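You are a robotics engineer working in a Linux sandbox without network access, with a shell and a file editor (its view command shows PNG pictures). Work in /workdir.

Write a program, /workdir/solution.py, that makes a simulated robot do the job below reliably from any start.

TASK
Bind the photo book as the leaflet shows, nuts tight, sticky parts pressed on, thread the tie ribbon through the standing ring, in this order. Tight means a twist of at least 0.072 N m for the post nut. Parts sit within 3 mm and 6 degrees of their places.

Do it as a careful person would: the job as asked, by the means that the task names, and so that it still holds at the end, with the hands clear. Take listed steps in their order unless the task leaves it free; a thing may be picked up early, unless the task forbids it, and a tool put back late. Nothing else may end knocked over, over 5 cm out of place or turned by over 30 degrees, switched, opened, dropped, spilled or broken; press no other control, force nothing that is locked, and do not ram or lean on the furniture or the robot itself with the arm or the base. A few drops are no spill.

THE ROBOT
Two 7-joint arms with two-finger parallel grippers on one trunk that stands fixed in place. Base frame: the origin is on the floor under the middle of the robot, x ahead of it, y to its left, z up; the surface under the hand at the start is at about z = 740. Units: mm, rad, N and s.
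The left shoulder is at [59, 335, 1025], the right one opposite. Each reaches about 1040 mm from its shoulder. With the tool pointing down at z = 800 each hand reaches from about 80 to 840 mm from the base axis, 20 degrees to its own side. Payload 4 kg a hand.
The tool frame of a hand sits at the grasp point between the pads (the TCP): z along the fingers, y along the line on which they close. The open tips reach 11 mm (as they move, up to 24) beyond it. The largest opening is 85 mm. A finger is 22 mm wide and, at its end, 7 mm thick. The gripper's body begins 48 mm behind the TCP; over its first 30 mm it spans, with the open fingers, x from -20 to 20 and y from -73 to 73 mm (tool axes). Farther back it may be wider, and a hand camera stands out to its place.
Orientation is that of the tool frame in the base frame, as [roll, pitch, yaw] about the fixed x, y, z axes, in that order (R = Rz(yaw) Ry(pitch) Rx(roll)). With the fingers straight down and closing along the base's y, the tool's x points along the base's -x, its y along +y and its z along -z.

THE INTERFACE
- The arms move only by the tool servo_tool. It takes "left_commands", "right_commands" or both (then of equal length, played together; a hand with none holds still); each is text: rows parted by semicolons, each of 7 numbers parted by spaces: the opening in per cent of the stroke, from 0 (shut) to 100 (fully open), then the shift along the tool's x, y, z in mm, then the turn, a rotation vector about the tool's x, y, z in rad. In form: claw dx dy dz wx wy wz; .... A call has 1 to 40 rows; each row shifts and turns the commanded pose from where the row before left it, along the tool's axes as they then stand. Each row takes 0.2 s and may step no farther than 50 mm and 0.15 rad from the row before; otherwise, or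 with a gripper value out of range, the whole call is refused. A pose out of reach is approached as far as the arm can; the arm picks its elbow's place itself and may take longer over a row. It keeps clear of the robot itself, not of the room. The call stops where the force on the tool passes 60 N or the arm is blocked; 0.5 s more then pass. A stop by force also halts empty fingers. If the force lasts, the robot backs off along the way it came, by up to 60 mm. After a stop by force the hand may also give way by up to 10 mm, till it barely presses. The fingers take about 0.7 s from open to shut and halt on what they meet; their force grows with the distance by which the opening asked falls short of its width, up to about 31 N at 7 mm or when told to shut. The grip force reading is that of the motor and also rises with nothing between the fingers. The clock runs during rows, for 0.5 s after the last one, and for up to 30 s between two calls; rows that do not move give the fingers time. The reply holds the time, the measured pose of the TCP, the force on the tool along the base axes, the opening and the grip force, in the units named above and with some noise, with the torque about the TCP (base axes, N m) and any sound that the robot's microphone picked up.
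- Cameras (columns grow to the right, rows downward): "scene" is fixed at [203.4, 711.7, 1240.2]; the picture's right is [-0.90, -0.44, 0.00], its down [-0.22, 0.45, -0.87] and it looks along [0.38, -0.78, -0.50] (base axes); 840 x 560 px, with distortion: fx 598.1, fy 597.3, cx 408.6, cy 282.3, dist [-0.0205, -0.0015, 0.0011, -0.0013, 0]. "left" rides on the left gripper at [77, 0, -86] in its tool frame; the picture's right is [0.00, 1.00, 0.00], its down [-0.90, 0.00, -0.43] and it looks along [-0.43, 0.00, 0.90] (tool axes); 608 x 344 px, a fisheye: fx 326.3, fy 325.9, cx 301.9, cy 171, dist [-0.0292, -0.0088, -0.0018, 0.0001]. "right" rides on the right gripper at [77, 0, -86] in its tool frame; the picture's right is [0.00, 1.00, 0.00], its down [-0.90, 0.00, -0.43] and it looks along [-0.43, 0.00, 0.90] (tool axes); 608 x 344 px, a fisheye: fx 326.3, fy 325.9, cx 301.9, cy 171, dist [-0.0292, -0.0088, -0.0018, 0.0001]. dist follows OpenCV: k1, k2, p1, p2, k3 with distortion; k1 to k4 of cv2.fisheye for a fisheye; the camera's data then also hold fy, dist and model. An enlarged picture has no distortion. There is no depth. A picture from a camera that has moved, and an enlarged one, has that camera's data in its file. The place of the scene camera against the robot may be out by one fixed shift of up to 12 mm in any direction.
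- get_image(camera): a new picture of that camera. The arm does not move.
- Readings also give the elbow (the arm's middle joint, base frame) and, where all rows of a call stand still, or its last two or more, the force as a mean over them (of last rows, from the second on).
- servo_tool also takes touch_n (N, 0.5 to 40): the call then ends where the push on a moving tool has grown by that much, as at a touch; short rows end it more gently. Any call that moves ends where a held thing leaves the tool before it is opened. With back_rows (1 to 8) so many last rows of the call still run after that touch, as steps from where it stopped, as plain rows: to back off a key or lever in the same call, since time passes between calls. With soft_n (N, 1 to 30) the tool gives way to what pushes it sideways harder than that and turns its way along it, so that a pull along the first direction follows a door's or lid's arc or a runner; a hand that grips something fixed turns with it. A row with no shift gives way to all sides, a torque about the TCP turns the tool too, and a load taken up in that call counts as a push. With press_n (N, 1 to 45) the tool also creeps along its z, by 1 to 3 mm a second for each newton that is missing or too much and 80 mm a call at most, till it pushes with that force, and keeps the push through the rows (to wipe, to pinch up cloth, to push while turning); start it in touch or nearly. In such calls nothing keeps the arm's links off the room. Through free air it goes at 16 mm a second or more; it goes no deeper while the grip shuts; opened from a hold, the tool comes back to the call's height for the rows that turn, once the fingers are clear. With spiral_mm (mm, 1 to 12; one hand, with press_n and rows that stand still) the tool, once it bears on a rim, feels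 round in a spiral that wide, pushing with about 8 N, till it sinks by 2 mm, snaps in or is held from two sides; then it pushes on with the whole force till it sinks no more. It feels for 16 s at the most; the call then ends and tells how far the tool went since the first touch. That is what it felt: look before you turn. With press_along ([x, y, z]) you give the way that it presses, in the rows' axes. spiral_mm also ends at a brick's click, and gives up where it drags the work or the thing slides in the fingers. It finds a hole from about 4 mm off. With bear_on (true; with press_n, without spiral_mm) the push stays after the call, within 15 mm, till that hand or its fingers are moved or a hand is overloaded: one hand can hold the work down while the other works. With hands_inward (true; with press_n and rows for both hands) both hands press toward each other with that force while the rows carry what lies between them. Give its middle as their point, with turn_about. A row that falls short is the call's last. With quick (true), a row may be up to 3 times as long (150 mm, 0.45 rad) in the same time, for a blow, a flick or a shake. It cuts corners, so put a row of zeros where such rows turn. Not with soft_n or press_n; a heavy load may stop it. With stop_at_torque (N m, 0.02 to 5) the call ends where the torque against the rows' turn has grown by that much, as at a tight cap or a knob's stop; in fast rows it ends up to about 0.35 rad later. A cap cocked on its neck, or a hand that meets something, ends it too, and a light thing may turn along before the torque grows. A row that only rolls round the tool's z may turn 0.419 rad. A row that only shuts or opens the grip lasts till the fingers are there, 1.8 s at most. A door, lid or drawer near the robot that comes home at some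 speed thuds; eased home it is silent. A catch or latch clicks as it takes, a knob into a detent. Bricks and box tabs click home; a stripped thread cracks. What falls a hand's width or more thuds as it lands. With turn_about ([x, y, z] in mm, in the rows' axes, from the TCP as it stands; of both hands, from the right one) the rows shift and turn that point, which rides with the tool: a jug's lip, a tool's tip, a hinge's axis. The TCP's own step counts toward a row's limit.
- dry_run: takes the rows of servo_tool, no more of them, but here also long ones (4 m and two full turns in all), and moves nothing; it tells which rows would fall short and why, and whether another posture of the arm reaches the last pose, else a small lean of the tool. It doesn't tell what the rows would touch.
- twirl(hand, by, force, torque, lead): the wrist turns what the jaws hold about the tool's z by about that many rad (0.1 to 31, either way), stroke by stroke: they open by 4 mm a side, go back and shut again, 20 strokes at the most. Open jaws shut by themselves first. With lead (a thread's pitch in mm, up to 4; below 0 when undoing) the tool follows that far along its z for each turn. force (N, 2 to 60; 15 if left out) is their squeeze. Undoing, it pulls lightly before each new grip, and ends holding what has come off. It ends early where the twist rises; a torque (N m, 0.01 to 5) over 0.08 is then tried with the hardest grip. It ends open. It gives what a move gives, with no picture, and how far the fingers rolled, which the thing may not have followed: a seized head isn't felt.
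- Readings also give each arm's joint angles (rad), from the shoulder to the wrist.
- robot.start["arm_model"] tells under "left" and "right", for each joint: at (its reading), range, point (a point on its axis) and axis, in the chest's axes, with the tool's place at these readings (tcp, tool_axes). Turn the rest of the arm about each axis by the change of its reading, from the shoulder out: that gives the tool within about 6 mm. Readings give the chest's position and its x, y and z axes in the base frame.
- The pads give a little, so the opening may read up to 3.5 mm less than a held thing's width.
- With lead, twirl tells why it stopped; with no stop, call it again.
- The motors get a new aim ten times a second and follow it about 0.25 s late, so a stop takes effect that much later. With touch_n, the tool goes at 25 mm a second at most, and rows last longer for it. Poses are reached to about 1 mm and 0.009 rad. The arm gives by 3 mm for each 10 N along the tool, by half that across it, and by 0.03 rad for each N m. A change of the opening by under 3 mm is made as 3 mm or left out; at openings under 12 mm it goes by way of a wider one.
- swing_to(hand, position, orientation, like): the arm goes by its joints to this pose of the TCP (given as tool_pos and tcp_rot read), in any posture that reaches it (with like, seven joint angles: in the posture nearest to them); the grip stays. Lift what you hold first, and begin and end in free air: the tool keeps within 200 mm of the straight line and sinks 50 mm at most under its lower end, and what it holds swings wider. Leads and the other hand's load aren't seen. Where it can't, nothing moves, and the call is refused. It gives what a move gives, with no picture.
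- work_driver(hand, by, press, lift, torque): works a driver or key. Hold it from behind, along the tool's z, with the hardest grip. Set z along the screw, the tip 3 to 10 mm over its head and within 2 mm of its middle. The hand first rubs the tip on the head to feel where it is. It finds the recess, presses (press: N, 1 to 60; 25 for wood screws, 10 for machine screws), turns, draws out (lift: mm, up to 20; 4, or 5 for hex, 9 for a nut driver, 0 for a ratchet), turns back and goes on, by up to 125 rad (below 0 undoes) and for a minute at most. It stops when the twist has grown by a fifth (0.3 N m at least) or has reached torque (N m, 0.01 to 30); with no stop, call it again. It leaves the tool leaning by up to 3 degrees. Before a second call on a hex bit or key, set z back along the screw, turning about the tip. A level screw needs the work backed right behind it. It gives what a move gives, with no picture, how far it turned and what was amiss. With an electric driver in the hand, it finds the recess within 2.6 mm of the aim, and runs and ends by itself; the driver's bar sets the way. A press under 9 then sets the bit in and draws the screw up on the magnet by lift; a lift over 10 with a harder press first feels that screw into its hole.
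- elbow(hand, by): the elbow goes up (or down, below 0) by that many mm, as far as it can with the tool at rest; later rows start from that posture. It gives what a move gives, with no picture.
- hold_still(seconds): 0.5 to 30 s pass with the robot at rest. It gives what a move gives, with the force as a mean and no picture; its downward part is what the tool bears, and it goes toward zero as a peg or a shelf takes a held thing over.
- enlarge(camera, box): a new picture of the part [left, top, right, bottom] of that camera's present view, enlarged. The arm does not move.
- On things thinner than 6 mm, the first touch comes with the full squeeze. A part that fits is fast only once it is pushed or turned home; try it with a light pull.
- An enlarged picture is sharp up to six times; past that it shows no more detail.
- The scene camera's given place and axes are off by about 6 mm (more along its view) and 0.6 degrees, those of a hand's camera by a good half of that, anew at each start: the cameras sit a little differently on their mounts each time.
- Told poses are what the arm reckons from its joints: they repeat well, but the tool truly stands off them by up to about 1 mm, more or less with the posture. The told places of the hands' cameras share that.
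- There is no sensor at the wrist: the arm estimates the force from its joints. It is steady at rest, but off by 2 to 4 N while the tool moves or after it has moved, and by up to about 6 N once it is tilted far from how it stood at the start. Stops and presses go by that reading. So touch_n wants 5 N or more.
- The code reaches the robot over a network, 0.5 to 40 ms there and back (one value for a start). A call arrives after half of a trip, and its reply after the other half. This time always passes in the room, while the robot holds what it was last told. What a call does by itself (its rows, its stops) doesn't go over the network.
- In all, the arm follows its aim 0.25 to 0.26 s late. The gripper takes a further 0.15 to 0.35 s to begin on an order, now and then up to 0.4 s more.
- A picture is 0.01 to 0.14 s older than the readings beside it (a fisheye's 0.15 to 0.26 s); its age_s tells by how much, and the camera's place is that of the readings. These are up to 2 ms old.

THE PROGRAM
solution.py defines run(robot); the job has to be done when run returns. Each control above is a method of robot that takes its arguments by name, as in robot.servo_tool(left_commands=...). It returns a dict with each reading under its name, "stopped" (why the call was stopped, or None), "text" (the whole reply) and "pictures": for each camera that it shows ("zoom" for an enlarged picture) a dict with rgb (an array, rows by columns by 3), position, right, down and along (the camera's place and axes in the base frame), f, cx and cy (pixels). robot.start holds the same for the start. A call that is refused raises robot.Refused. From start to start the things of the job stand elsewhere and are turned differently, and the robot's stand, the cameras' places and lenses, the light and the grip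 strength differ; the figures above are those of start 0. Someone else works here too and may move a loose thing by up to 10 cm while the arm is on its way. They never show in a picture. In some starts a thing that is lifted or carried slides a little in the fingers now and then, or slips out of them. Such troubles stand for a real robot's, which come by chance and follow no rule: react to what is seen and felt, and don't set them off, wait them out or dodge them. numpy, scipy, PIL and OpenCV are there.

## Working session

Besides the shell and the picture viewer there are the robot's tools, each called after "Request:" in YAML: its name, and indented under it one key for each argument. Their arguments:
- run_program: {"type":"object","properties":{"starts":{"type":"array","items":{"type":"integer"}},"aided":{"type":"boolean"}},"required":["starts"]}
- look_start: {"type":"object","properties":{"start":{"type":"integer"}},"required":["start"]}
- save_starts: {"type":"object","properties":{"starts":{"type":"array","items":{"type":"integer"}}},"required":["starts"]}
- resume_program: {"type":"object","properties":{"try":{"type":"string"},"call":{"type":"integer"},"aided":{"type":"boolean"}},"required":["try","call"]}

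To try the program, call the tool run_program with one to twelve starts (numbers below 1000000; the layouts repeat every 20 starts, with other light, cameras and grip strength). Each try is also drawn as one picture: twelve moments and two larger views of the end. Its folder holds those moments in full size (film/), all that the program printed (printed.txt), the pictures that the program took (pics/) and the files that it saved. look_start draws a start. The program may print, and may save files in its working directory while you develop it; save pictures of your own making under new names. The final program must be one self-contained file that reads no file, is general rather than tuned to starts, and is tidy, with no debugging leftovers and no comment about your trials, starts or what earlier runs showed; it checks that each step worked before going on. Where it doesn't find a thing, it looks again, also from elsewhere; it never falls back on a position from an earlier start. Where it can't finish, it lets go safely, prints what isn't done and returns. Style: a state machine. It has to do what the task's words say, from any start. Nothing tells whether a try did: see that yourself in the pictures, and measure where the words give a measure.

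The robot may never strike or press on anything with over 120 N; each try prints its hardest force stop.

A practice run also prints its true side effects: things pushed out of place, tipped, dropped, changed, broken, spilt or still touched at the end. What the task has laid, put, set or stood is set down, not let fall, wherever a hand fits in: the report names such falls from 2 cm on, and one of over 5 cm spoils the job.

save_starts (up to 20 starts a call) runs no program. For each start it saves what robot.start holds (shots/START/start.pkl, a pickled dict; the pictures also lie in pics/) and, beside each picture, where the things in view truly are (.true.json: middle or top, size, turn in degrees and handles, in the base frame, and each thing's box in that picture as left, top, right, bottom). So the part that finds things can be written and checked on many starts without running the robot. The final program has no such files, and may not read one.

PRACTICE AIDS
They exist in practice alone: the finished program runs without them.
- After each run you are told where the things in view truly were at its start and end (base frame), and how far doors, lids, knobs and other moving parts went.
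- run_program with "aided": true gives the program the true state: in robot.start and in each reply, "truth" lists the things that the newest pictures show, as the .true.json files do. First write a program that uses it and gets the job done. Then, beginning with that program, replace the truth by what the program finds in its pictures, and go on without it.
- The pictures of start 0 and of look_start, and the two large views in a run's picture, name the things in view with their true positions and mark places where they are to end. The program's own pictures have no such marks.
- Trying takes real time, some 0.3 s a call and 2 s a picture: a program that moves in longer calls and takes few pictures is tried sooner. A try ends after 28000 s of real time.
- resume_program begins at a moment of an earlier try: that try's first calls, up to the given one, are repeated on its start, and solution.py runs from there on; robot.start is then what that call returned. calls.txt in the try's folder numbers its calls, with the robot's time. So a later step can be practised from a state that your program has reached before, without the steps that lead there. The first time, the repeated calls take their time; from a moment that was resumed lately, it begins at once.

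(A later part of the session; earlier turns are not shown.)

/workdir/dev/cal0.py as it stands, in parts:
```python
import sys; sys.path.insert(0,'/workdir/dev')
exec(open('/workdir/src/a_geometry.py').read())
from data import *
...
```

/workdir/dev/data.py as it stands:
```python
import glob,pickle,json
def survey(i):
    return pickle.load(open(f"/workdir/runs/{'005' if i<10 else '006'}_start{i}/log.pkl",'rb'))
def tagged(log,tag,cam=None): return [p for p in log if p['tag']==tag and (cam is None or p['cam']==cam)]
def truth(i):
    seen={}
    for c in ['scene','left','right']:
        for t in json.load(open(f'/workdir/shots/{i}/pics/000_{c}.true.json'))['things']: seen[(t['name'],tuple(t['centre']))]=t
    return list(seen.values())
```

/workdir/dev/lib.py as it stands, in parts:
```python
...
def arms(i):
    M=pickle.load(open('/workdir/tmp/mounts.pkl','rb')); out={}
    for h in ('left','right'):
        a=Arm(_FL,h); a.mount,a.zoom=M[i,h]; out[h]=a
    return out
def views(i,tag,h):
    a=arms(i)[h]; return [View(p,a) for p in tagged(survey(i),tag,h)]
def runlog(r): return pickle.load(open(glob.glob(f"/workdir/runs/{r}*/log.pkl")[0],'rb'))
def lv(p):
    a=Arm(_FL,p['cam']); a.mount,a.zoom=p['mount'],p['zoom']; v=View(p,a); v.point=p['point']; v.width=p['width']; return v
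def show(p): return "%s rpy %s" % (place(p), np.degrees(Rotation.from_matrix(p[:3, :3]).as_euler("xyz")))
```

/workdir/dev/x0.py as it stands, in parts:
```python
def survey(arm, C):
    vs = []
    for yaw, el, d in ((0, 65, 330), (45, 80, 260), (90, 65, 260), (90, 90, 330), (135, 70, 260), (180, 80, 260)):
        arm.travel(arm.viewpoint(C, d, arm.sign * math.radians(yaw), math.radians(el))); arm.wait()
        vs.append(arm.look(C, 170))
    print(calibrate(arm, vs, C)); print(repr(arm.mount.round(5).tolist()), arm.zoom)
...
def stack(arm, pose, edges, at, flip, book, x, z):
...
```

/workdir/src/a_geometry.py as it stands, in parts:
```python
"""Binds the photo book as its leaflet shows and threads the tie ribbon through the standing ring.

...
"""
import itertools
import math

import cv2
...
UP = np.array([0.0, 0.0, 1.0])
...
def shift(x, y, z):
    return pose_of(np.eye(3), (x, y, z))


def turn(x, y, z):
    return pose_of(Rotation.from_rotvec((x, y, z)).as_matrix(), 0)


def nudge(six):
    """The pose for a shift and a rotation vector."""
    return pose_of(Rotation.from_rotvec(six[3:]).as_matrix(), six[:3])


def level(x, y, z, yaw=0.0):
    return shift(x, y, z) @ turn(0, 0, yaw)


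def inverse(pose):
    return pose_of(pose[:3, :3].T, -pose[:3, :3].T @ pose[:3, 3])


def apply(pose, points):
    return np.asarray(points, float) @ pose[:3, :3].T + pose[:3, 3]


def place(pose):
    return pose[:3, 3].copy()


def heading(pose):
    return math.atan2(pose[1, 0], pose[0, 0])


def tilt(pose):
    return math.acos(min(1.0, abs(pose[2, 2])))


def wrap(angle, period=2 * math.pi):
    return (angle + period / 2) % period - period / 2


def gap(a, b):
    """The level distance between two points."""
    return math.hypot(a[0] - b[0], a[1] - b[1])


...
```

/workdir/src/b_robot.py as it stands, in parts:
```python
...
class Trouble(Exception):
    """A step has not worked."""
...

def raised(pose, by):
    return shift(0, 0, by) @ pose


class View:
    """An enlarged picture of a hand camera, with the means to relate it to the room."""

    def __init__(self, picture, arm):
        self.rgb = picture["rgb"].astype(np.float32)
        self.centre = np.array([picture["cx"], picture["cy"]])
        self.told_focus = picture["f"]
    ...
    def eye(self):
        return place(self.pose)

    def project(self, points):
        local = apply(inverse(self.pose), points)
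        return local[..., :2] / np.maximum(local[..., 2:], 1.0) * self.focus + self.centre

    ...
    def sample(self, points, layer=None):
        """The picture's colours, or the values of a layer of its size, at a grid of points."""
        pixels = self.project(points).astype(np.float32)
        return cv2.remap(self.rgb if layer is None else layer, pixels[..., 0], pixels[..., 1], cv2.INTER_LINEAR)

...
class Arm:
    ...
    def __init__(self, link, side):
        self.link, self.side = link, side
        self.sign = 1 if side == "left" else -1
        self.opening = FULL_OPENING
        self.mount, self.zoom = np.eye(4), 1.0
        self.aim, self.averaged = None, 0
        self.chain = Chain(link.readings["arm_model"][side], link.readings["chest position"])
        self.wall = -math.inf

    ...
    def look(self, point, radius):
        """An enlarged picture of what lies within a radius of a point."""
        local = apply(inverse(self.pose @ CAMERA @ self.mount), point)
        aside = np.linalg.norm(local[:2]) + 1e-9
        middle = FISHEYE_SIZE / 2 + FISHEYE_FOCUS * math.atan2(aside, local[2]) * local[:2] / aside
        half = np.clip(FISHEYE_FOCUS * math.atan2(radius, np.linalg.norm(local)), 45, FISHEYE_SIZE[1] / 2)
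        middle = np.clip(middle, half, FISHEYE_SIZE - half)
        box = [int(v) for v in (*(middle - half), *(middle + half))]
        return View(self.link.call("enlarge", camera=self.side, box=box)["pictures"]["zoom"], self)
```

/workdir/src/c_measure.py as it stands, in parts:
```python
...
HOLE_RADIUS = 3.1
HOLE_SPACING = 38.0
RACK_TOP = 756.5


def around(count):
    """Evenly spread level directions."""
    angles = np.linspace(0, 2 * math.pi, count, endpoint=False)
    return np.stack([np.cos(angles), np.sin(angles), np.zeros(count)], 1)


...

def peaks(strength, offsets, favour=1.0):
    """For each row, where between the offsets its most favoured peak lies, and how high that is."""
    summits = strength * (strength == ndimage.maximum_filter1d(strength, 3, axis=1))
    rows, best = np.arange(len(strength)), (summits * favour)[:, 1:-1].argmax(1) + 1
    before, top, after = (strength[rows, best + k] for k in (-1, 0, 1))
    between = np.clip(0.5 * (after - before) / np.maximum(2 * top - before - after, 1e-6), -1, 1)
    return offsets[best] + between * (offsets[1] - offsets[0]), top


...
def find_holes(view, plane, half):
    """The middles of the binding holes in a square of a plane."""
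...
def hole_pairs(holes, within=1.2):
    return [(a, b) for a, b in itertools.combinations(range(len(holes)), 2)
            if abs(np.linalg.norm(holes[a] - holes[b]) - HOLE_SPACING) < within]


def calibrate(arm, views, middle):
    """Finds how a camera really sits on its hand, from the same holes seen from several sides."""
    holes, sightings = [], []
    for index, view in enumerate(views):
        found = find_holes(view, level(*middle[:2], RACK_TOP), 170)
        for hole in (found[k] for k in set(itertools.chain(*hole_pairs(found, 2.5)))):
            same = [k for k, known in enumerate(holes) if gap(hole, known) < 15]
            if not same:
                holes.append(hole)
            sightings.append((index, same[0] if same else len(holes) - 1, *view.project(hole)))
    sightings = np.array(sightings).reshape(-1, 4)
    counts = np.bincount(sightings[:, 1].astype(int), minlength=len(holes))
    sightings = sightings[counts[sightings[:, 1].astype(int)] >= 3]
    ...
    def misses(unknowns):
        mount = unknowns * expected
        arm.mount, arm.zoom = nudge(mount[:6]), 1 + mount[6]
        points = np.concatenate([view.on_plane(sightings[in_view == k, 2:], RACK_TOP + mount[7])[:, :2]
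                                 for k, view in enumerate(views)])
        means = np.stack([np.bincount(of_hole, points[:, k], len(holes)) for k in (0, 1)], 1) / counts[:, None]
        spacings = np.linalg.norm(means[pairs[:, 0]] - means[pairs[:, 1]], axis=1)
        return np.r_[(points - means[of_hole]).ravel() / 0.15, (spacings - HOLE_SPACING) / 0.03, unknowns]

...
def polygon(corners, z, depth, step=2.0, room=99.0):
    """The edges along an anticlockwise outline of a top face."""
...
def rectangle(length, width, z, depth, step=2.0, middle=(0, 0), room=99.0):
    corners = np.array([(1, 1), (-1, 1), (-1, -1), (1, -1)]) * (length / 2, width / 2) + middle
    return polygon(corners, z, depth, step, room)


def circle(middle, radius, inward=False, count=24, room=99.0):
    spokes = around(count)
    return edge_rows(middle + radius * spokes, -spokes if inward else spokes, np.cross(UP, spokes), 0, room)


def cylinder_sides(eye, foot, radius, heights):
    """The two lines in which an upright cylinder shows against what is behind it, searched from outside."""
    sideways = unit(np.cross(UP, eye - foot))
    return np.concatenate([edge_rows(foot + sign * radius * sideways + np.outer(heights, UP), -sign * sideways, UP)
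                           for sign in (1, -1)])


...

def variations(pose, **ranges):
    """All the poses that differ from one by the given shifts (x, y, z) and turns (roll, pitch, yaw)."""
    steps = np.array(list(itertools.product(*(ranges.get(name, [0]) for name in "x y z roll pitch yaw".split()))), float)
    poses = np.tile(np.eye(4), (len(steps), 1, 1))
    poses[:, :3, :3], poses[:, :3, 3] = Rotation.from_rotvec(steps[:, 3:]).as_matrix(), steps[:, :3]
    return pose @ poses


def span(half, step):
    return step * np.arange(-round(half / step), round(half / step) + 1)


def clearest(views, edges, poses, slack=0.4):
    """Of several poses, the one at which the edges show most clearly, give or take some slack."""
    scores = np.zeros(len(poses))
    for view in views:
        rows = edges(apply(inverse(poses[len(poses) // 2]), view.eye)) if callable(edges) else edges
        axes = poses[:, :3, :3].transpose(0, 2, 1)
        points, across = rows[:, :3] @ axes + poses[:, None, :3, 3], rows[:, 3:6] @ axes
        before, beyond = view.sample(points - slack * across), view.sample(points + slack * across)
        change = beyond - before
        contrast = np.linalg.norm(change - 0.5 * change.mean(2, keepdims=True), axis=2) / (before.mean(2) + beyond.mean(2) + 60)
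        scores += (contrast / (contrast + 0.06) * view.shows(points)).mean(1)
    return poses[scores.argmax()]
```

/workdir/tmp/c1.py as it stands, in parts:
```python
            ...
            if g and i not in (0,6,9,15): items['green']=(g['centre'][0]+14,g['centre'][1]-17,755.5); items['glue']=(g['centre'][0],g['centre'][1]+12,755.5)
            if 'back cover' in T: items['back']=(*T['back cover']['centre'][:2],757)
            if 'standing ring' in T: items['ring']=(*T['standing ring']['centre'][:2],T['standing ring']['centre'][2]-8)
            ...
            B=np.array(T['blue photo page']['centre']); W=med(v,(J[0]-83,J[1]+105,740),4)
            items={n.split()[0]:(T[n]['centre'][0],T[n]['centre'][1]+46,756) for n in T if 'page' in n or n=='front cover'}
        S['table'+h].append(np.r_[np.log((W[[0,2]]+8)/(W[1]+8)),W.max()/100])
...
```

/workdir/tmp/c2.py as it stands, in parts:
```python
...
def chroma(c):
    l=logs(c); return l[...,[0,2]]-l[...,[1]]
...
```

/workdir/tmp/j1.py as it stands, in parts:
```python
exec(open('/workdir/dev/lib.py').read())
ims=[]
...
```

View /workdir/tmp/a.png

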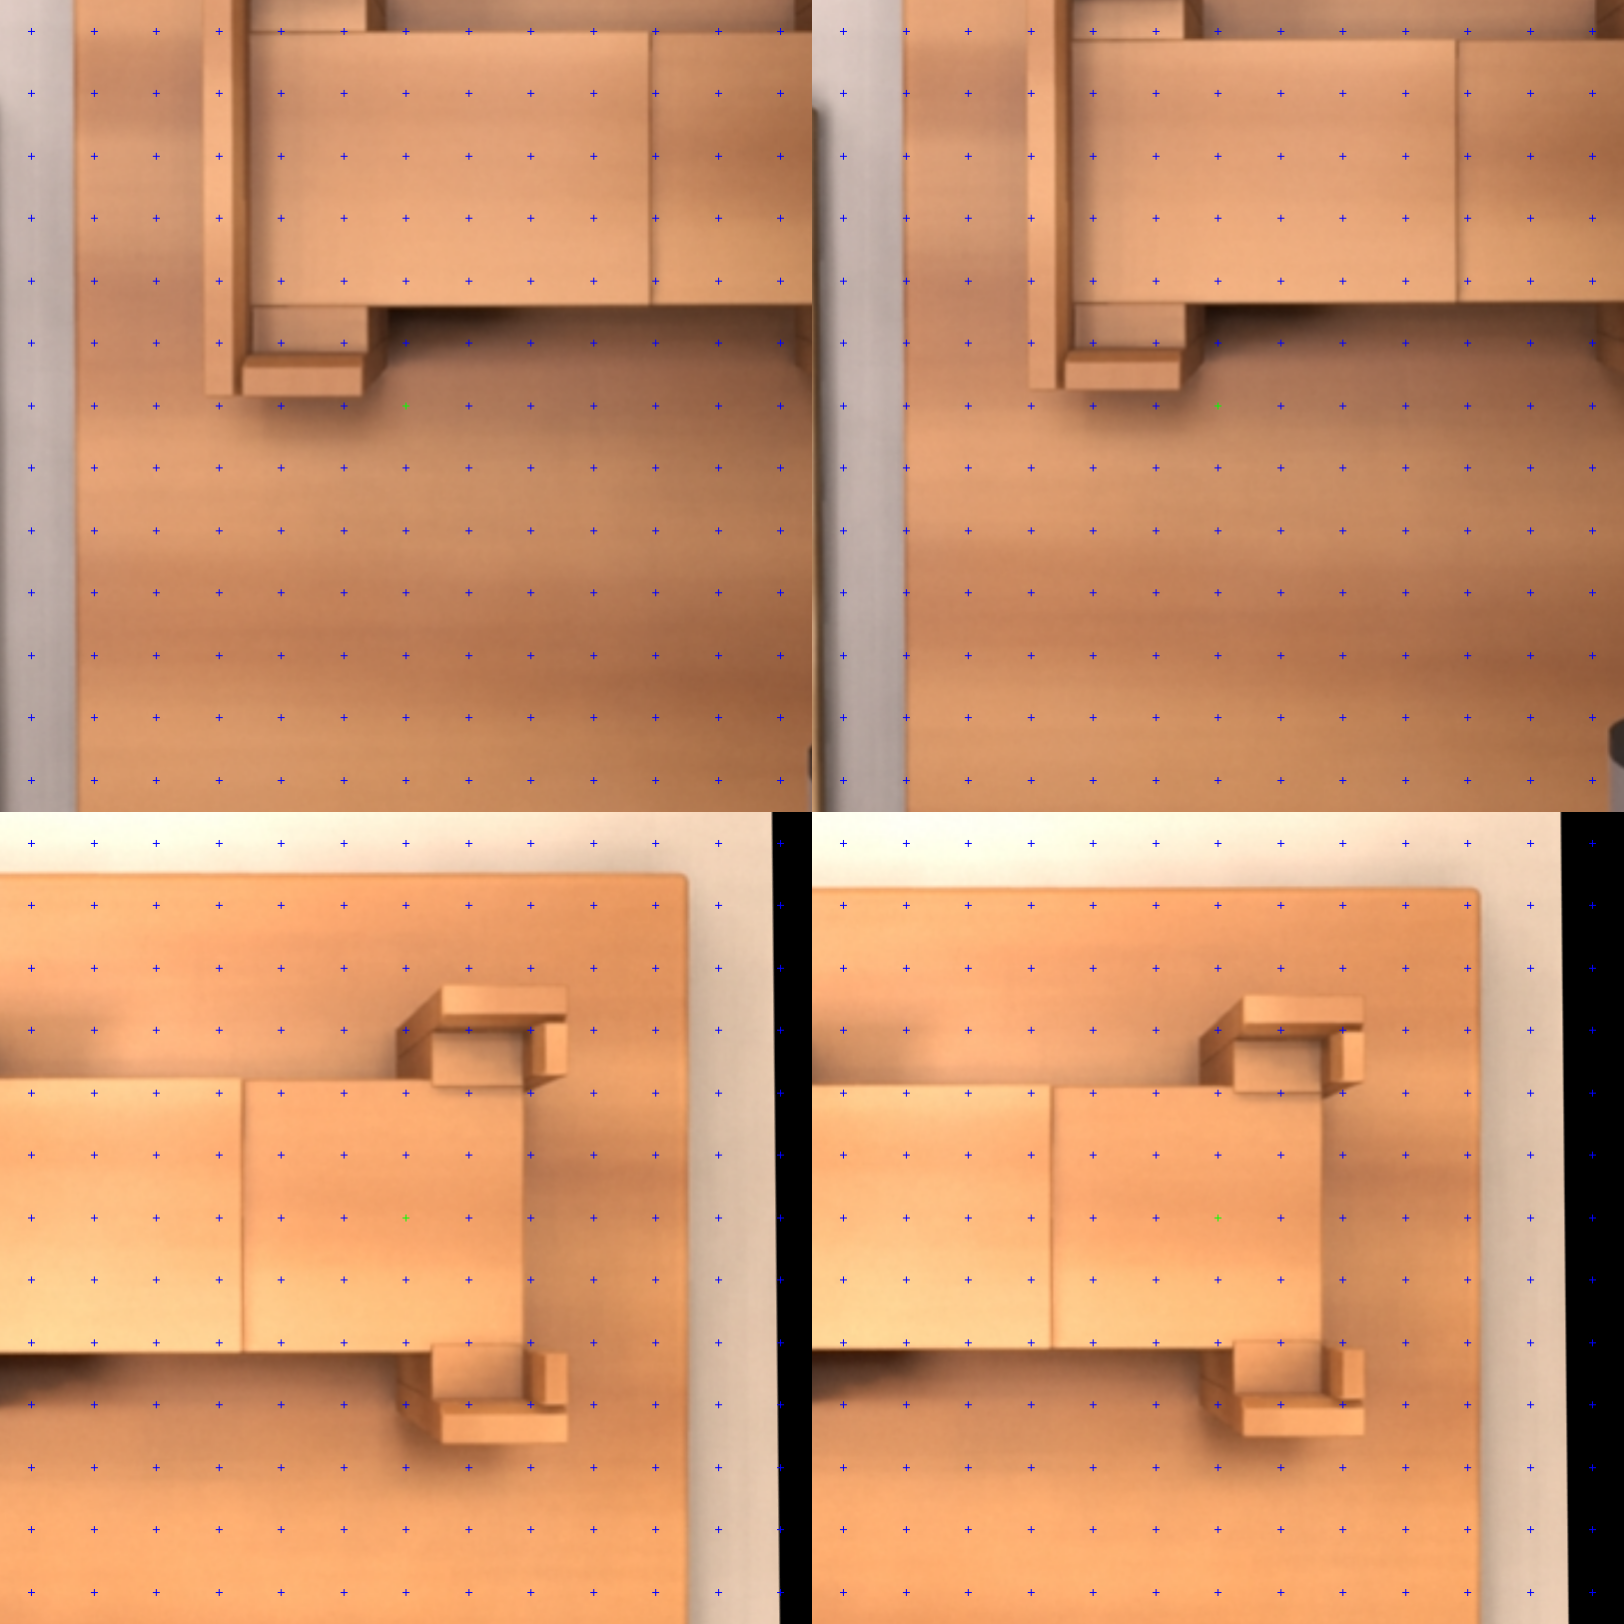

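```bash
cd /workdir; python - <<'E'
s=open('src/a_geometry.py').read()
s=s.replace("import itertools\nimport math\n","import dataclasses\nimport enum\nimport functools\nimport itertools\nimport math\nfrom typing import Callable, NamedTuple\n")
s=s.replace("return math.acos(min(1.0, abs(pose[2, 2])))","return math.acos(np.clip(pose[2, 2], -1, 1))")
s=s.replace('''def wrap(''','''def levelled(pose):
    return level(*place(pose), heading(pose))


def raised(pose, by):
    return shift(0, 0, by) @ pose


def swung(pose, pivot, rotation):
    """A pose turned about a point by a rotation vector in the base axes."""
    return shift(*pivot) @ turn(*rotation) @ shift(*-np.asarray(pivot)) @ pose


def wrap(''')
s+='''def variations(pose, **ranges):
    """All the poses that differ from one by the given shifts (x, y, z) and turns (roll, pitch, yaw)."""
    axes = [ranges.get(name, [0.0]) for name in ("x", "y", "z", "roll", "pitch", "yaw")]
    steps = np.stack(np.meshgrid(*axes, indexing="ij"), -1).reshape(-1, 6)
    poses = np.tile(np.eye(4), (len(steps), 1, 1))
    poses[:, :3, :3], poses[:, :3, 3] = Rotation.from_rotvec(steps[:, 3:]).as_matrix(), steps[:, :3]
    return pose @ poses


def span(half, step):
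    return step * np.arange(-round(half / step), round(half / step) + 1)


def around(count):
    """Evenly spread level directions."""
    angles = np.linspace(0, 2 * math.pi, count, endpoint=False)
    return np.stack([np.cos(angles), np.sin(angles), np.zeros(count)], 1)


def lattice(x=0.0, y=0.0, z=0.0):
    """The points with all combinations of the given coordinates."""
    return np.stack(np.meshgrid(x, y, z, indexing="ij"), -1).reshape(-1, 3).astype(float)


def grid_on(plane, half, step):
    """A square grid of points in the x-y plane of a pose."""
    ticks = span(half, step)
    return apply(plane, lattice(ticks, ticks)).reshape(len(ticks), len(ticks), 3)


'''
open('src/a_geometry.py','w').write(s)

s=open('src/b_robot.py').read()
s=s.replace('''def raised(pose, by):
    return shift(0, 0, by) @ pose


class View:
    """An enlarged picture of a hand camera, with the means to relate it to the room."""

    def __init__(self, picture, arm):
        self.rgb = picture["rgb"].astype(np.float32)
''','''def chroma(rgb):
    """The logarithms of red over green and of blue over green, which shade and exposure leave alone."""
    logs = np.log(rgb + 8)
    return logs[..., [0, 2]] - logs[..., [1]]


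class Tint(NamedTuple):
    """A range of chroma, counted from that of the grey table, and the least share of the light."""

    red: tuple
    blue: tuple
    light: float = 0.0


class View:
    """An enlarged picture of a hand camera, with the means to relate it to the room."""

    def __init__(self, picture, arm, middle, radius):
        self.rgb = picture["rgb"].astype(np.float32)
        self.middle, self.radius = np.array(middle), radius
''')
s=s.replace('''    def project(self, points):''','''    @functools.cached_property
    def tints(self):
        smooth = cv2.GaussianBlur(self.rgb, (0, 0), 1.0)
        return np.dstack([chroma(smooth), smooth[..., 1] / np.percentile(smooth[::8, ::8, 1], 90)])

    def mask(self, tint):
        low, high = np.array([tint.red, tint.blue]).T + self.arm.grey
        return cv2.inRange(self.tints, np.r_[low, tint.light], np.r_[high, np.inf]).astype(np.float32) / 255

    def share(self, tint, points):
        """How many of the points show in a tint."""
        return self.sample(points[None], self.mask(tint)).mean()

    def project(self, points):''')
s=s.replace("self.mount, self.zoom = np.eye(4), 1.0\n        self.aim","self.mount, self.zoom, self.grey = np.eye(4), 1.0, np.zeros(2)\n        self.aim")
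s=s.replace('''["pictures"]["zoom"], self)''','''["pictures"]["zoom"], self, point, radius)''')
open('src/b_robot.py','w').write(s)

s=open('src/c_measure.py').read()
a=s.index("def around("); b=s.index("def peaks(")
s=s[:a]+'''def table_grey(views):
    """The chroma of the table, which is the commonest of the nearly grey ones."""
    colours = np.concatenate([cv2.blur(view.rgb, (5, 5))[::4, ::4].reshape(-1, 3) for view in views])
    shades = chroma(colours[(colours.max(1) < 248) & (colours.min(1) > 70)])
    counts, reds, blues = np.histogram2d(*shades.T, bins=(50, 36), range=((-0.2, 0.3), (-0.2, 0.16)))
    if counts.sum() < 100:
        raise Trouble("the table does not show")
    red, blue = np.unravel_index(ndimage.gaussian_filter(counts, 1).argmax(), counts.shape)
    return np.median(shades[np.linalg.norm(shades - (reds[red], blues[blue]), axis=1) < 0.03], 0)


def disc(diameter):
    size = 2 * round(diameter / 2) + 1
    return cv2.getStructuringElement(cv2.MORPH_ELLIPSE, (size, size))


def solid(view, tint, gaps, lines=0.0):
    """The mask of a tint with narrow gaps closed and thin lines left out; both widths are in mm."""
    pixels_per_mm = view.focus / np.linalg.norm(view.middle - view.eye)
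    closed = cv2.morphologyEx(view.mask(tint), cv2.MORPH_CLOSE, disc(gaps * pixels_per_mm))
    return cv2.morphologyEx(closed, cv2.MORPH_OPEN, disc(lines * pixels_per_mm))


def patches(view, mask, z, least, most=math.inf):
    """The connected parts of a mask whose area lies between two bounds, as one point per square mm."""
    points = grid_on(level(*view.middle[:2], z), 1.2 * view.radius, 1.0)
    count, labels, sizes, _ = cv2.connectedComponentsWithStats((view.sample(points, mask) > 0.5).astype(np.uint8))
    return [points[labels == k] for k in range(1, count) if least <= sizes[k, cv2.CC_STAT_AREA] <= most]


'''+s[b:]
s=s.replace("RACK_TOP = 756.5\n","")
s=s.replace("def calibrate(arm, views, middle):","def calibrate(arm, views, middle):").replace("level(*middle[:2], RACK_TOP)","level(*middle)").replace("RACK_TOP + mount[7]","middle[2] + mount[7]")
a=s.index("def variations("); b=s.index("def clearest(")
s=s[:a]+s[b:]
s=s.rstrip()+'''


def best_cover(view, mask, edges, poses, slack):
    """Of several poses, the one at which a mask best fills the edges and ends at them, and how well."""
    probes = np.r_[edges[:, :3] - slack * edges[:, 3:6], edges[:, :3] + slack * edges[:, 3:6]]
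    points = probes @ poses[:, :3, :3].transpose(0, 2, 1) + poses[:, None, :3, 3]
    inside, outside = np.split(view.sample(points, cv2.GaussianBlur(mask, (0, 0), 2)), 2, 1)
    scores = (inside - outside).mean(1)
    return poses[scores.argmax()], scores.max()


def distance_outside(view, tint):
    """For each pixel, how many mm it lies outside the things of a tint."""
    inside = ndimage.binary_fill_holes(solid(view, tint, 3) > 0.5).astype(np.uint8)
    pixels = cv2.distanceTransform(1 - inside, cv2.DIST_L2, 5) - cv2.distanceTransform(inside, cv2.DIST_L2, 5)
    return cv2.GaussianBlur(pixels, (0, 0), 1) * (np.linalg.norm(view.middle - view.eye) / view.focus)


def fit_body(views, body, guesses):
    """The pose at which a body just fits into its silhouettes, and the share that does in the worst view.

    A body is a list of balls: their tint, their middles and their radius.
    """
    maps = [[distance_outside(view, tint) for tint, _, _ in body] for view in views]

    def misses(moved, guess):
        pose, rows = guess @ nudge(moved), []
        for view, distances in zip(views, maps):
            for (_, points, radius), distance in zip(body, distances):
                pixels = view.project(apply(pose, points))
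                rows.append(np.maximum(ndimage.map_coordinates(distance, pixels.T[::-1], float, 1, "nearest") + radius, 0))
        return np.concatenate(rows)

    fits = [(optimize.least_squares(misses, np.zeros(6), args=(guess,), loss="soft_l1", f_scale=0.4, max_nfev=30,
                                    x_scale=(1, 1, 1, 0.1, 0.1, 0.1), ftol=1e-3), guess) for guess in guesses]
    fit, guess = min(fits, key=lambda pair: pair[0].cost)
    return guess @ nudge(fit.x), (fit.fun.reshape(len(views), -1) < 0.9).mean(1).min()


'''
open('src/c_measure.py','w').write(s)
E
cat > src/d_parts.py <<'E'
# ---------------------------------------------------------------- the parts

# A part's origin is the middle of its underside. Its x runs along the book from the posts to the
# tags. The jig's origin is that of the back cover lying in it.

RACK = 754.0
JIG_HEIGHT = 790.0
JIG_FLOOR = -38.0
JIG_BASE = shift(0, -40, JIG_FLOOR)
POSTS = np.array([(-44, 19, 0), (-44, -19, 0)], float)
POST_TOP = 38.0
HOOP_HEIGHT = 12.0
NUT_HEIGHT = 11.0

ANY = (-9.0, 9.0)
GREY = Tint((-0.05, 0.05), (-0.04, 0.04), 0.3)
WOOD = Tint((0.05, 0.7), (-0.46, -0.11))
BRASS = Tint((-0.1, 0.8), (-9.0, -0.46))
PINK = Tint((-0.14, 0.5), (0.045, 0.24), 0.45)
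PALE = Tint((-0.2, 0.55), (0.025, 0.3), 0.6)
CREAM = Tint((-0.16, 0.09), (-0.13, 0.02), 0.55)
RED = Tint((0.55, 9.0), (-0.1, 0.5))
GREEN = Tint((-0.6, -0.12), (-0.4, -0.1), 0.3)
BLUE = Tint((-0.5, -0.08), (0.1, 0.6))
YELLOW = Tint((-0.3, 0.13), (-9.0, -0.28))
PURPLE = Tint((-0.04, 0.5), (0.24, 9.0))
ORANGE = Tint((0.13, 0.7), (-0.7, -0.29))
TEAL = Tint((-9.0, -0.35), (-0.2, 0.2))


def holes_at(x, z):
    return np.concatenate([circle((x, y, z), HOLE_RADIUS, inward=True) for y in POSTS[:, 1]])


def page_edges():
    """The outline of a page; beside the photo it must not be taken for the photo's own."""
    edges = np.r_[rectangle(108, 58, 2, 2), holes_at(-44, 2)]
    edges[edges[:, 0] > -32, 10] = 1.0
    return edges


def heart_corners():
    lobe = [(7.5 + 7.5 * math.cos(a), 5.5 + 7.5 * math.sin(a)) for a in np.radians(np.arange(-45, 166, 15))]
    return [(0, -13)] + lobe + [(-x, y) for x, y in reversed(lobe)]


def post_edges(posts, lowest):
    """The edges of posts from a height up, as seen from an eye."""
    heights = np.arange(max(lowest, POST_TOP - 16), POST_TOP - 1.4, 1.0)
    tips = [circle(post + POST_TOP * UP, 1.5, room=1.3) for post in posts]
    return lambda eye: np.concatenate(tips + [cylinder_sides(eye, post, 2.5, heights) for post in posts])


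JIG_EDGES = rectangle(190, 210, JIG_FLOOR - 1, 11, 4, (0, -40))
TAG_EDGES = np.r_[polygon([(35, 11), (26, 20), (-35, 20), (-35, -20), (26, -20), (35, -11)], 1.5, 1.5),
                  circle((24, 0, 1.8), 7, inward=True)]
GREEN_TAG_EDGES = np.r_[TAG_EDGES[TAG_EDGES[:, 0] > 9], rectangle(39.4, 36, 1.5, 0, middle=(-13.3, 0))]
COVER_EDGES = rectangle(108, 58, 3, 3)
NUT_EDGES = np.r_[circle((0, 0, NUT_HEIGHT), 2.8, inward=True), circle((0, 0, NUT_HEIGHT), 6.7, room=1.2)]
HOOP = around(24)[:, [0, 2, 1]] * 8 + HOOP_HEIGHT * UP

COVER_BODY = [(PINK, rectangle(107, 57, 2.6, 0, 8)[:, :3], 0.6),
              (BRASS, lattice(-44, POSTS[:, 1], np.arange(5, 36.1, 2.5)), 2.5)]
RING_BODY = [(BRASS, np.concatenate([rectangle(20, 20, z, 0, 2.5)[:, :3] for z in (1, 2)]), 1.2)]
NUT_BODY = [(BRASS, np.concatenate([around(16) * radius + z * UP for radius, z in ((5.3, 0.5), (7.1, 4), (7.1, 10))]), 0.7)]


@dataclasses.dataclass(frozen=True, eq=False)
class Part:
    """What a part looks like and how it is taken."""

    name: str
    tint: Tint
    spot: Callable
    radius: float
    thickness: float
    width: float
    grip: tuple
    edges: np.ndarray = None
    body: list = None
    holes: float = 0.0


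def spot_jig(view):
    """Where a wide view shows a wooden plate of the size of the jig's base, or None."""
    for patch in patches(view, solid(view, WOOD, 4, 8), JIG_HEIGHT + JIG_FLOOR, 25000, 46000):
        middle, sides, angle = cv2.minAreaRect(patch[:, :2].astype(np.float32))
        if abs(min(sides) - 190) < 14 and abs(max(sides) - 210) < 14:
            yaw = math.radians(angle + (90 if sides[0] > sides[1] else 0))
            return level(*middle, JIG_HEIGHT + JIG_FLOOR, wrap(yaw + math.pi / 2, math.pi) - math.pi / 2) @ inverse(JIG_BASE)
    return None


def face_points(part):
    """Points at which a sheet shows its own colour: between its holes and along its sides."""
    sides = lattice(span(-part.holes or 8, 4), (-27.5, 27.5), part.thickness)
    return np.r_[lattice(part.holes + span(6, 3), span(10, 4), part.thickness), sides]


def spot_sheets(part, view):
    holes = find_holes(view, level(*view.middle[:2], RACK + part.thickness), view.radius)
    for a, b in hole_pairs(holes, 2.5):
        x, y, _ = holes[b] - holes[a]
        yaw = wrap(math.atan2(y, x), math.pi) - math.pi / 2
        poses = [level(*(holes[a] + holes[b])[:2] / 2, RACK, way) @ shift(-part.holes, 0, 0) for way in (yaw, yaw + math.pi)]
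        shares = [view.share(part.tint, apply(pose, face_points(part))) for pose in poses[:2 if part.holes else 1]]
        if max(shares) > 0.6:
            yield poses[np.argmax(shares)]


def spot_shapes(part, view):
    mask, edges = solid(view, part.tint, 4, 4), part.edges[::2]
    size = np.ptp(edges[:, :2], axis=0).prod()
    for patch in patches(view, mask, RACK + part.thickness, 0.22 * size, 1.8 * size):
        leeway = part.radius / 2
        poses = variations(level(*patch.mean(0)[:2], RACK), x=span(leeway, leeway / 9), y=span(leeway, leeway / 9),
                           yaw=span(math.pi, 0.12))
        pose, _ = best_cover(view, mask, edges, poses, 3)
        pose, score = best_cover(view, mask, edges, variations(pose, x=span(4, 1), y=span(4, 1), yaw=span(0.14, 0.02)), 1.5)
        if score > 0.3:
            yield pose


def spot_brass(part, view):
    for patch in patches(view, solid(view, BRASS, 4, 7), RACK - 3, 110, 700):
        red, blue, _ = np.median(view.sample(patch[None], view.tints)[0], 0) - (*view.arm.grey, 0)
        print("   brass", patch.mean(0), len(patch), round(red, 2), round(blue, 2))
        if (blue < -0.7 and len(patch) < 330) == (part is NUT):
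            yield level(*patch.mean(0) - part.thickness / 2 * UP)


def page(name, tint):
    return Part(f"{name} page", tint, spot_sheets, 70, 2, 58, (-40, 0, -2.5), page_edges(), holes=-44)


PAGES = [page("blue", BLUE), page("yellow", YELLOW), page("purple", PURPLE), page("orange", ORANGE), page("teal", TEAL)]
SPACER = Part("spacer", CREAM, spot_sheets, 45, 3, 58, (0, 0, -2), np.r_[rectangle(20, 58, 3, 3), holes_at(0, 3)])
FRONT_COVER = Part("front cover", PINK, spot_sheets, 70, 3, 58, (-40, 0, -2), np.r_[COVER_EDGES, holes_at(-44, 3)], holes=-44)
BACK_COVER = Part("back cover", PINK, spot_shapes, 80, 3, 43, (-44, 0, 16), COVER_EDGES, COVER_BODY)
GREEN_TAG = Part("green tag", GREEN, spot_shapes, 55, 1.5, 40, (28, 0, -2.5), GREEN_TAG_EDGES)
WHITE_TAG = Part("white tag", PALE, spot_shapes, 55, 1.5, 40, (23, 0, -2.5), TAG_EDGES)
HEART = Part("heart", RED, spot_shapes, 30, 4, 26, (0, 0, 0.8), polygon(heart_corners(), 4, 4, 1))
RING = Part("standing ring", BRASS, spot_brass, 32, 3, 2.2, (0, 0, 4), body=RING_BODY)
NUT = Part("nut", BRASS, spot_brass, 28, NUT_HEIGHT, 15, (0, 0, 2), NUT_EDGES, NUT_BODY)


E
python - <<'E'
s=open('/workdir/dev/lib.py').read()
s=s.replace("a=arms(i)[h]; return [View(p,a) for p in tagged(survey(i),tag,h)]","""a=arms(i)[h]; T={t['name']:t for t in truth(i)}
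    C=np.array(T['blue photo page']['centre'])+[0,65,0] if h=='left' else np.array(T['heart sticker']['centre'])+[83,-20,0]
    a.grey=table_grey([View(p,a,C,190) for p in tagged(survey(i),'cal',h)]); return [View(p,a,C,190) for p in tagged(survey(i),tag,h)]""")
s=s.replace("v=View(p,a); v.point=p['point'];","a.grey=p.get('grey',a.grey); v=View(p,a,p['point'],p.get('radius',50));")
open('/workdir/dev/lib.py','w').write(s)
E
cat > tmp/s1.py <<'E'
exec(open('/workdir/dev/lib.py').read())
N={'blue page':'blue photo page','yellow page':'yellow photo page','purple page':'purple photo page','orange page':'orange photo page','teal page':'teal photo page','spacer':'spacer strip','green tag':'green cover tag','white tag':'white cover tag','heart':'heart sticker'}
for i in range(20):
    T=truth(i); out=[]
    for h,parts in (('left',PAGES+[FRONT_COVER]),('right',[SPACER,BACK_COVER,GREEN_TAG,WHITE_TAG,HEART,RING])):
        v=views(i,'cal',h)[3]
        for p in parts:
            t0=time.time(); c=list(p.spot(p,v)); ts=[t for t in T if t['name']==N.get(p.name,p.name)]; e=[]
            for q in c:
                if not ts: e.append('?'); continue
                t=min(ts,key=lambda t:gap(t['centre'],place(q))); d=gap(t['centre'],place(q)); a=np.degrees(wrap(heading(q)-np.radians(t['yaw'])))
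                e.append('.' if d<3 and abs(a)<4 else '(%d,%d)'%(d,a))
            out.append(p.name[:7]+':'+''.join(e))
    print(i,' '.join(out))
E
python tmp/s1.py
```

```text
   brass [ 344.43 -385.97  751.  ] 214 0.27 -0.81
   brass [ 505.68 -433.89  751.  ] 389 0.12 -0.64
   brass [ 565.59 -174.04  751.  ] 195 0.07 -0.65
0 blue pa:. yellow :. purple :. orange :. teal pa:. front c:. spacer:..... back co:(3,-178) green t: white t:. heart:. standin:(5,-33)(271,-33)
   brass [ 391.45 -432.63  751.  ] 211 0.28 -0.86
   brass [ 407.46 -290.67  751.  ] 190 0.22 -0.77
   brass [ 464.41 -277.38  751.  ] 412 0.12 -0.64
1 blue pa:. yellow :. purple :. orange :. teal pa:. front c:. spacer:..... back co:(1,178) green t: white t: heart:. standin:(4,-125)
   brass [ 523.7  -320.05  751.  ] 188 0.27 -0.81
   brass [ 538.17 -418.06  751.  ] 372 0.13 -0.64
   brass [ 640.55 -426.05  751.  ] 169 0.28 -0.85
2 blue pa:. yellow :. purple :. orange :. teal pa:. front c:. spacer:..... back co:(1,179) green t: white t:. heart:. standin:(5,179)
   brass [ 418.18 -332.83  751.  ] 201 0.28 -0.83
   brass [ 553.07 -335.14  751.  ] 401 0.11 -0.61
3 blue pa:. yellow :. purple :. orange :. teal pa:. front c:. spacer:..... back co:. green t: white t: heart:. standin:(6,6)
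   brass [ 441.31 -380.38  751.  ] 207 0.26 -0.8
   brass [ 508.61 -324.52  751.  ] 201 0.14 -0.63
   brass [ 576.65 -348.12  751.  ] 136 0.11 -0.56
   brass [ 581.26 -336.18  751.  ] 188 0.09 -0.52
4 blue pa:. yellow :. purple :. orange :. teal pa:. front c:. spacer:..... back co:(1,179) green t: white t: heart:. standin:(75,-171)(7,-171)(6,-171)
   brass [ 450.59 -403.31  751.  ] 198 0.27 -0.82
   brass [ 470.11 -304.52  751.  ] 378 0.12 -0.66
   brass [ 470.54 -491.81  751.  ] 174 0.28 -0.83
5 blue pa:. yellow :. purple :. orange :. teal pa:. front c:. spacer:..... back co:. green t: white t:. heart:. standin:(6,-2)
   brass [ 334.74 -408.68  751.  ] 178 0.3 -0.84
   brass [ 375.51 -175.81  751.  ] 180 0.1 -0.56
   brass [ 425.04 -319.02  751.  ] 184 0.22 -0.77
6 blue pa:. yellow :. purple :. orange :. teal pa: front c:. spacer:..... back co:. green t: white t:. heart:. standin:(5,-105)
   brass [ 437.02 -497.16  751.  ] 179 0.28 -0.85
   brass [ 464.46 -379.06  751.  ] 191 0.24 -0.77
7 blue pa:. yellow : purple :. orange :. teal pa:. front c:. spacer:..... back co:. green t: white t:(299,-178) heart:. standin:
   brass [ 485.07 -229.33  751.  ] 200 0.28 -0.82
   brass [ 520.81 -335.13  751.  ] 217 0.27 -0.86
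   brass [ 550.79 -208.13  751.  ] 159 0.06 -0.53
8 blue pa:. yellow :. purple :. orange :. teal pa:. front c:. spacer:.... back co:. green t: white t:? heart:. standin:(6,108)
   brass [ 386.6  -427.82  751.  ] 190 0.27 -0.84
   brass [ 445.13 -211.35  751.  ] 195 0.18 -0.71
   brass [ 503.21 -190.12  751.  ] 345 0.12 -0.65
9 blue pa:. yellow :. purple :. orange :. teal pa:. front c:. spacer:..... back co:. green t: white t:. heart:. standin:(4,-172)
   brass [ 522.41 -223.39  751.  ] 198 0.2 -0.74
   brass [ 544.72 -264.42  751.  ] 398 0.11 -0.62
   brass [ 582.33 -327.85  751.  ] 206 0.3 -0.83
10 blue pa:. yellow :. purple :. orange :. teal pa:. front c:. spacer:..... back co:(4,-179) green t: white t:.(305,176) heart:. standin:(0,66)
   brass [ 435.49 -472.11  751.  ] 199 0.27 -0.82
   brass [ 636.75 -484.47  751.  ] 209 0.28 -0.83
   brass [ 641.51 -435.46  751.  ] 251 0.11 -0.66
11 blue pa:. yellow :. purple :. orange :. teal pa:. front c:. spacer:.... back co:. green t: white t:(311,-147) heart:. standin:(5,15)
   brass [ 284.66 -417.3   751.  ] 179 0.28 -0.81
   brass [ 351.17 -397.46  751.  ] 478 0.12 -0.6
   brass [ 349.72 -343.    751.  ] 196 0.24 -0.77
12 blue pa:. yellow :. purple :. orange :. teal pa:. front c:. spacer:..... back co:. green t: white t: heart:. standin:(1,13)
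   brass [ 336.4  -177.86  751.  ] 166 0.25 -0.77
   brass [ 402.31 -299.79  751.  ] 248 0.12 -0.68
   brass [ 402.8  -252.58  751.  ] 194 0.26 -0.8
13 blue pa:. yellow : purple :. orange :. teal pa:. front c:. spacer:..... back co:. green t: white t: heart:. standin:(6,-36)
   brass [ 388.07 -262.72  751.  ] 228 0.12 -0.71
   brass [ 385.71 -367.4   751.  ] 186 0.21 -0.74
   brass [ 426.39 -288.75  751.  ] 201 0.05 -0.52
14 blue pa:. yellow : purple :. orange :. teal pa:. front c:. spacer:..... back co:. green t: white t:(300,-147)(299,-147) heart:.(297,132) standin:(39,160)
   brass [ 438.95 -300.73  751.  ] 125 0.34 -0.87
   brass [ 471.24 -299.97  751.  ] 207 0.27 -0.83
15 blue pa:. yellow : purple :. orange :. teal pa:. front c:. spacer:.... back co:(3,179) green t: white t:. heart:. standin:
   brass [ 379.59 -129.03  751.  ] 303 0.08 -0.58
   brass [ 407.16 -288.9   751.  ] 194 0.25 -0.81
   brass [ 451.79 -233.24  751.  ] 182 0.2 -0.74
16 blue pa:. yellow : purple :. orange : teal pa:. front c:. spacer:... back co:. green t: white t:. heart:. standin:(2,-53)
   brass [ 489.71 -385.44  751.  ] 193 0.27 -0.79
   brass [ 516.18 -352.21  751.  ] 229 0.28 -0.82
   brass [ 660.47 -383.6   751.  ] 352 0.09 -0.63
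17 blue pa:. yellow : purple :. orange :. teal pa:. front c:. spacer:..... back co:(2,-179) green t: white t:. heart:. standin:(5,-171)
   brass [ 477.95 -485.68  751.  ] 213 0.3 -0.84
   brass [ 506.2  -404.11  751.  ] 200 0.26 -0.79
18 blue pa:. yellow :. purple :. orange :. teal pa: front c:. spacer:..... back co:. green t: white t:(309,-149) heart:. standin:
   brass [ 335.92 -436.51  751.  ] 192 0.26 -0.84
   brass [ 340.86 -274.84  751.  ] 353 0.11 -0.64
   brass [ 502.29 -432.19  751.  ] 198 0.29 -0.84
19 blue pa:. yellow :. purple :. orange :. teal pa: front c:. spacer:..... back co:. green t: white t: heart:. standin:(4,55)
```

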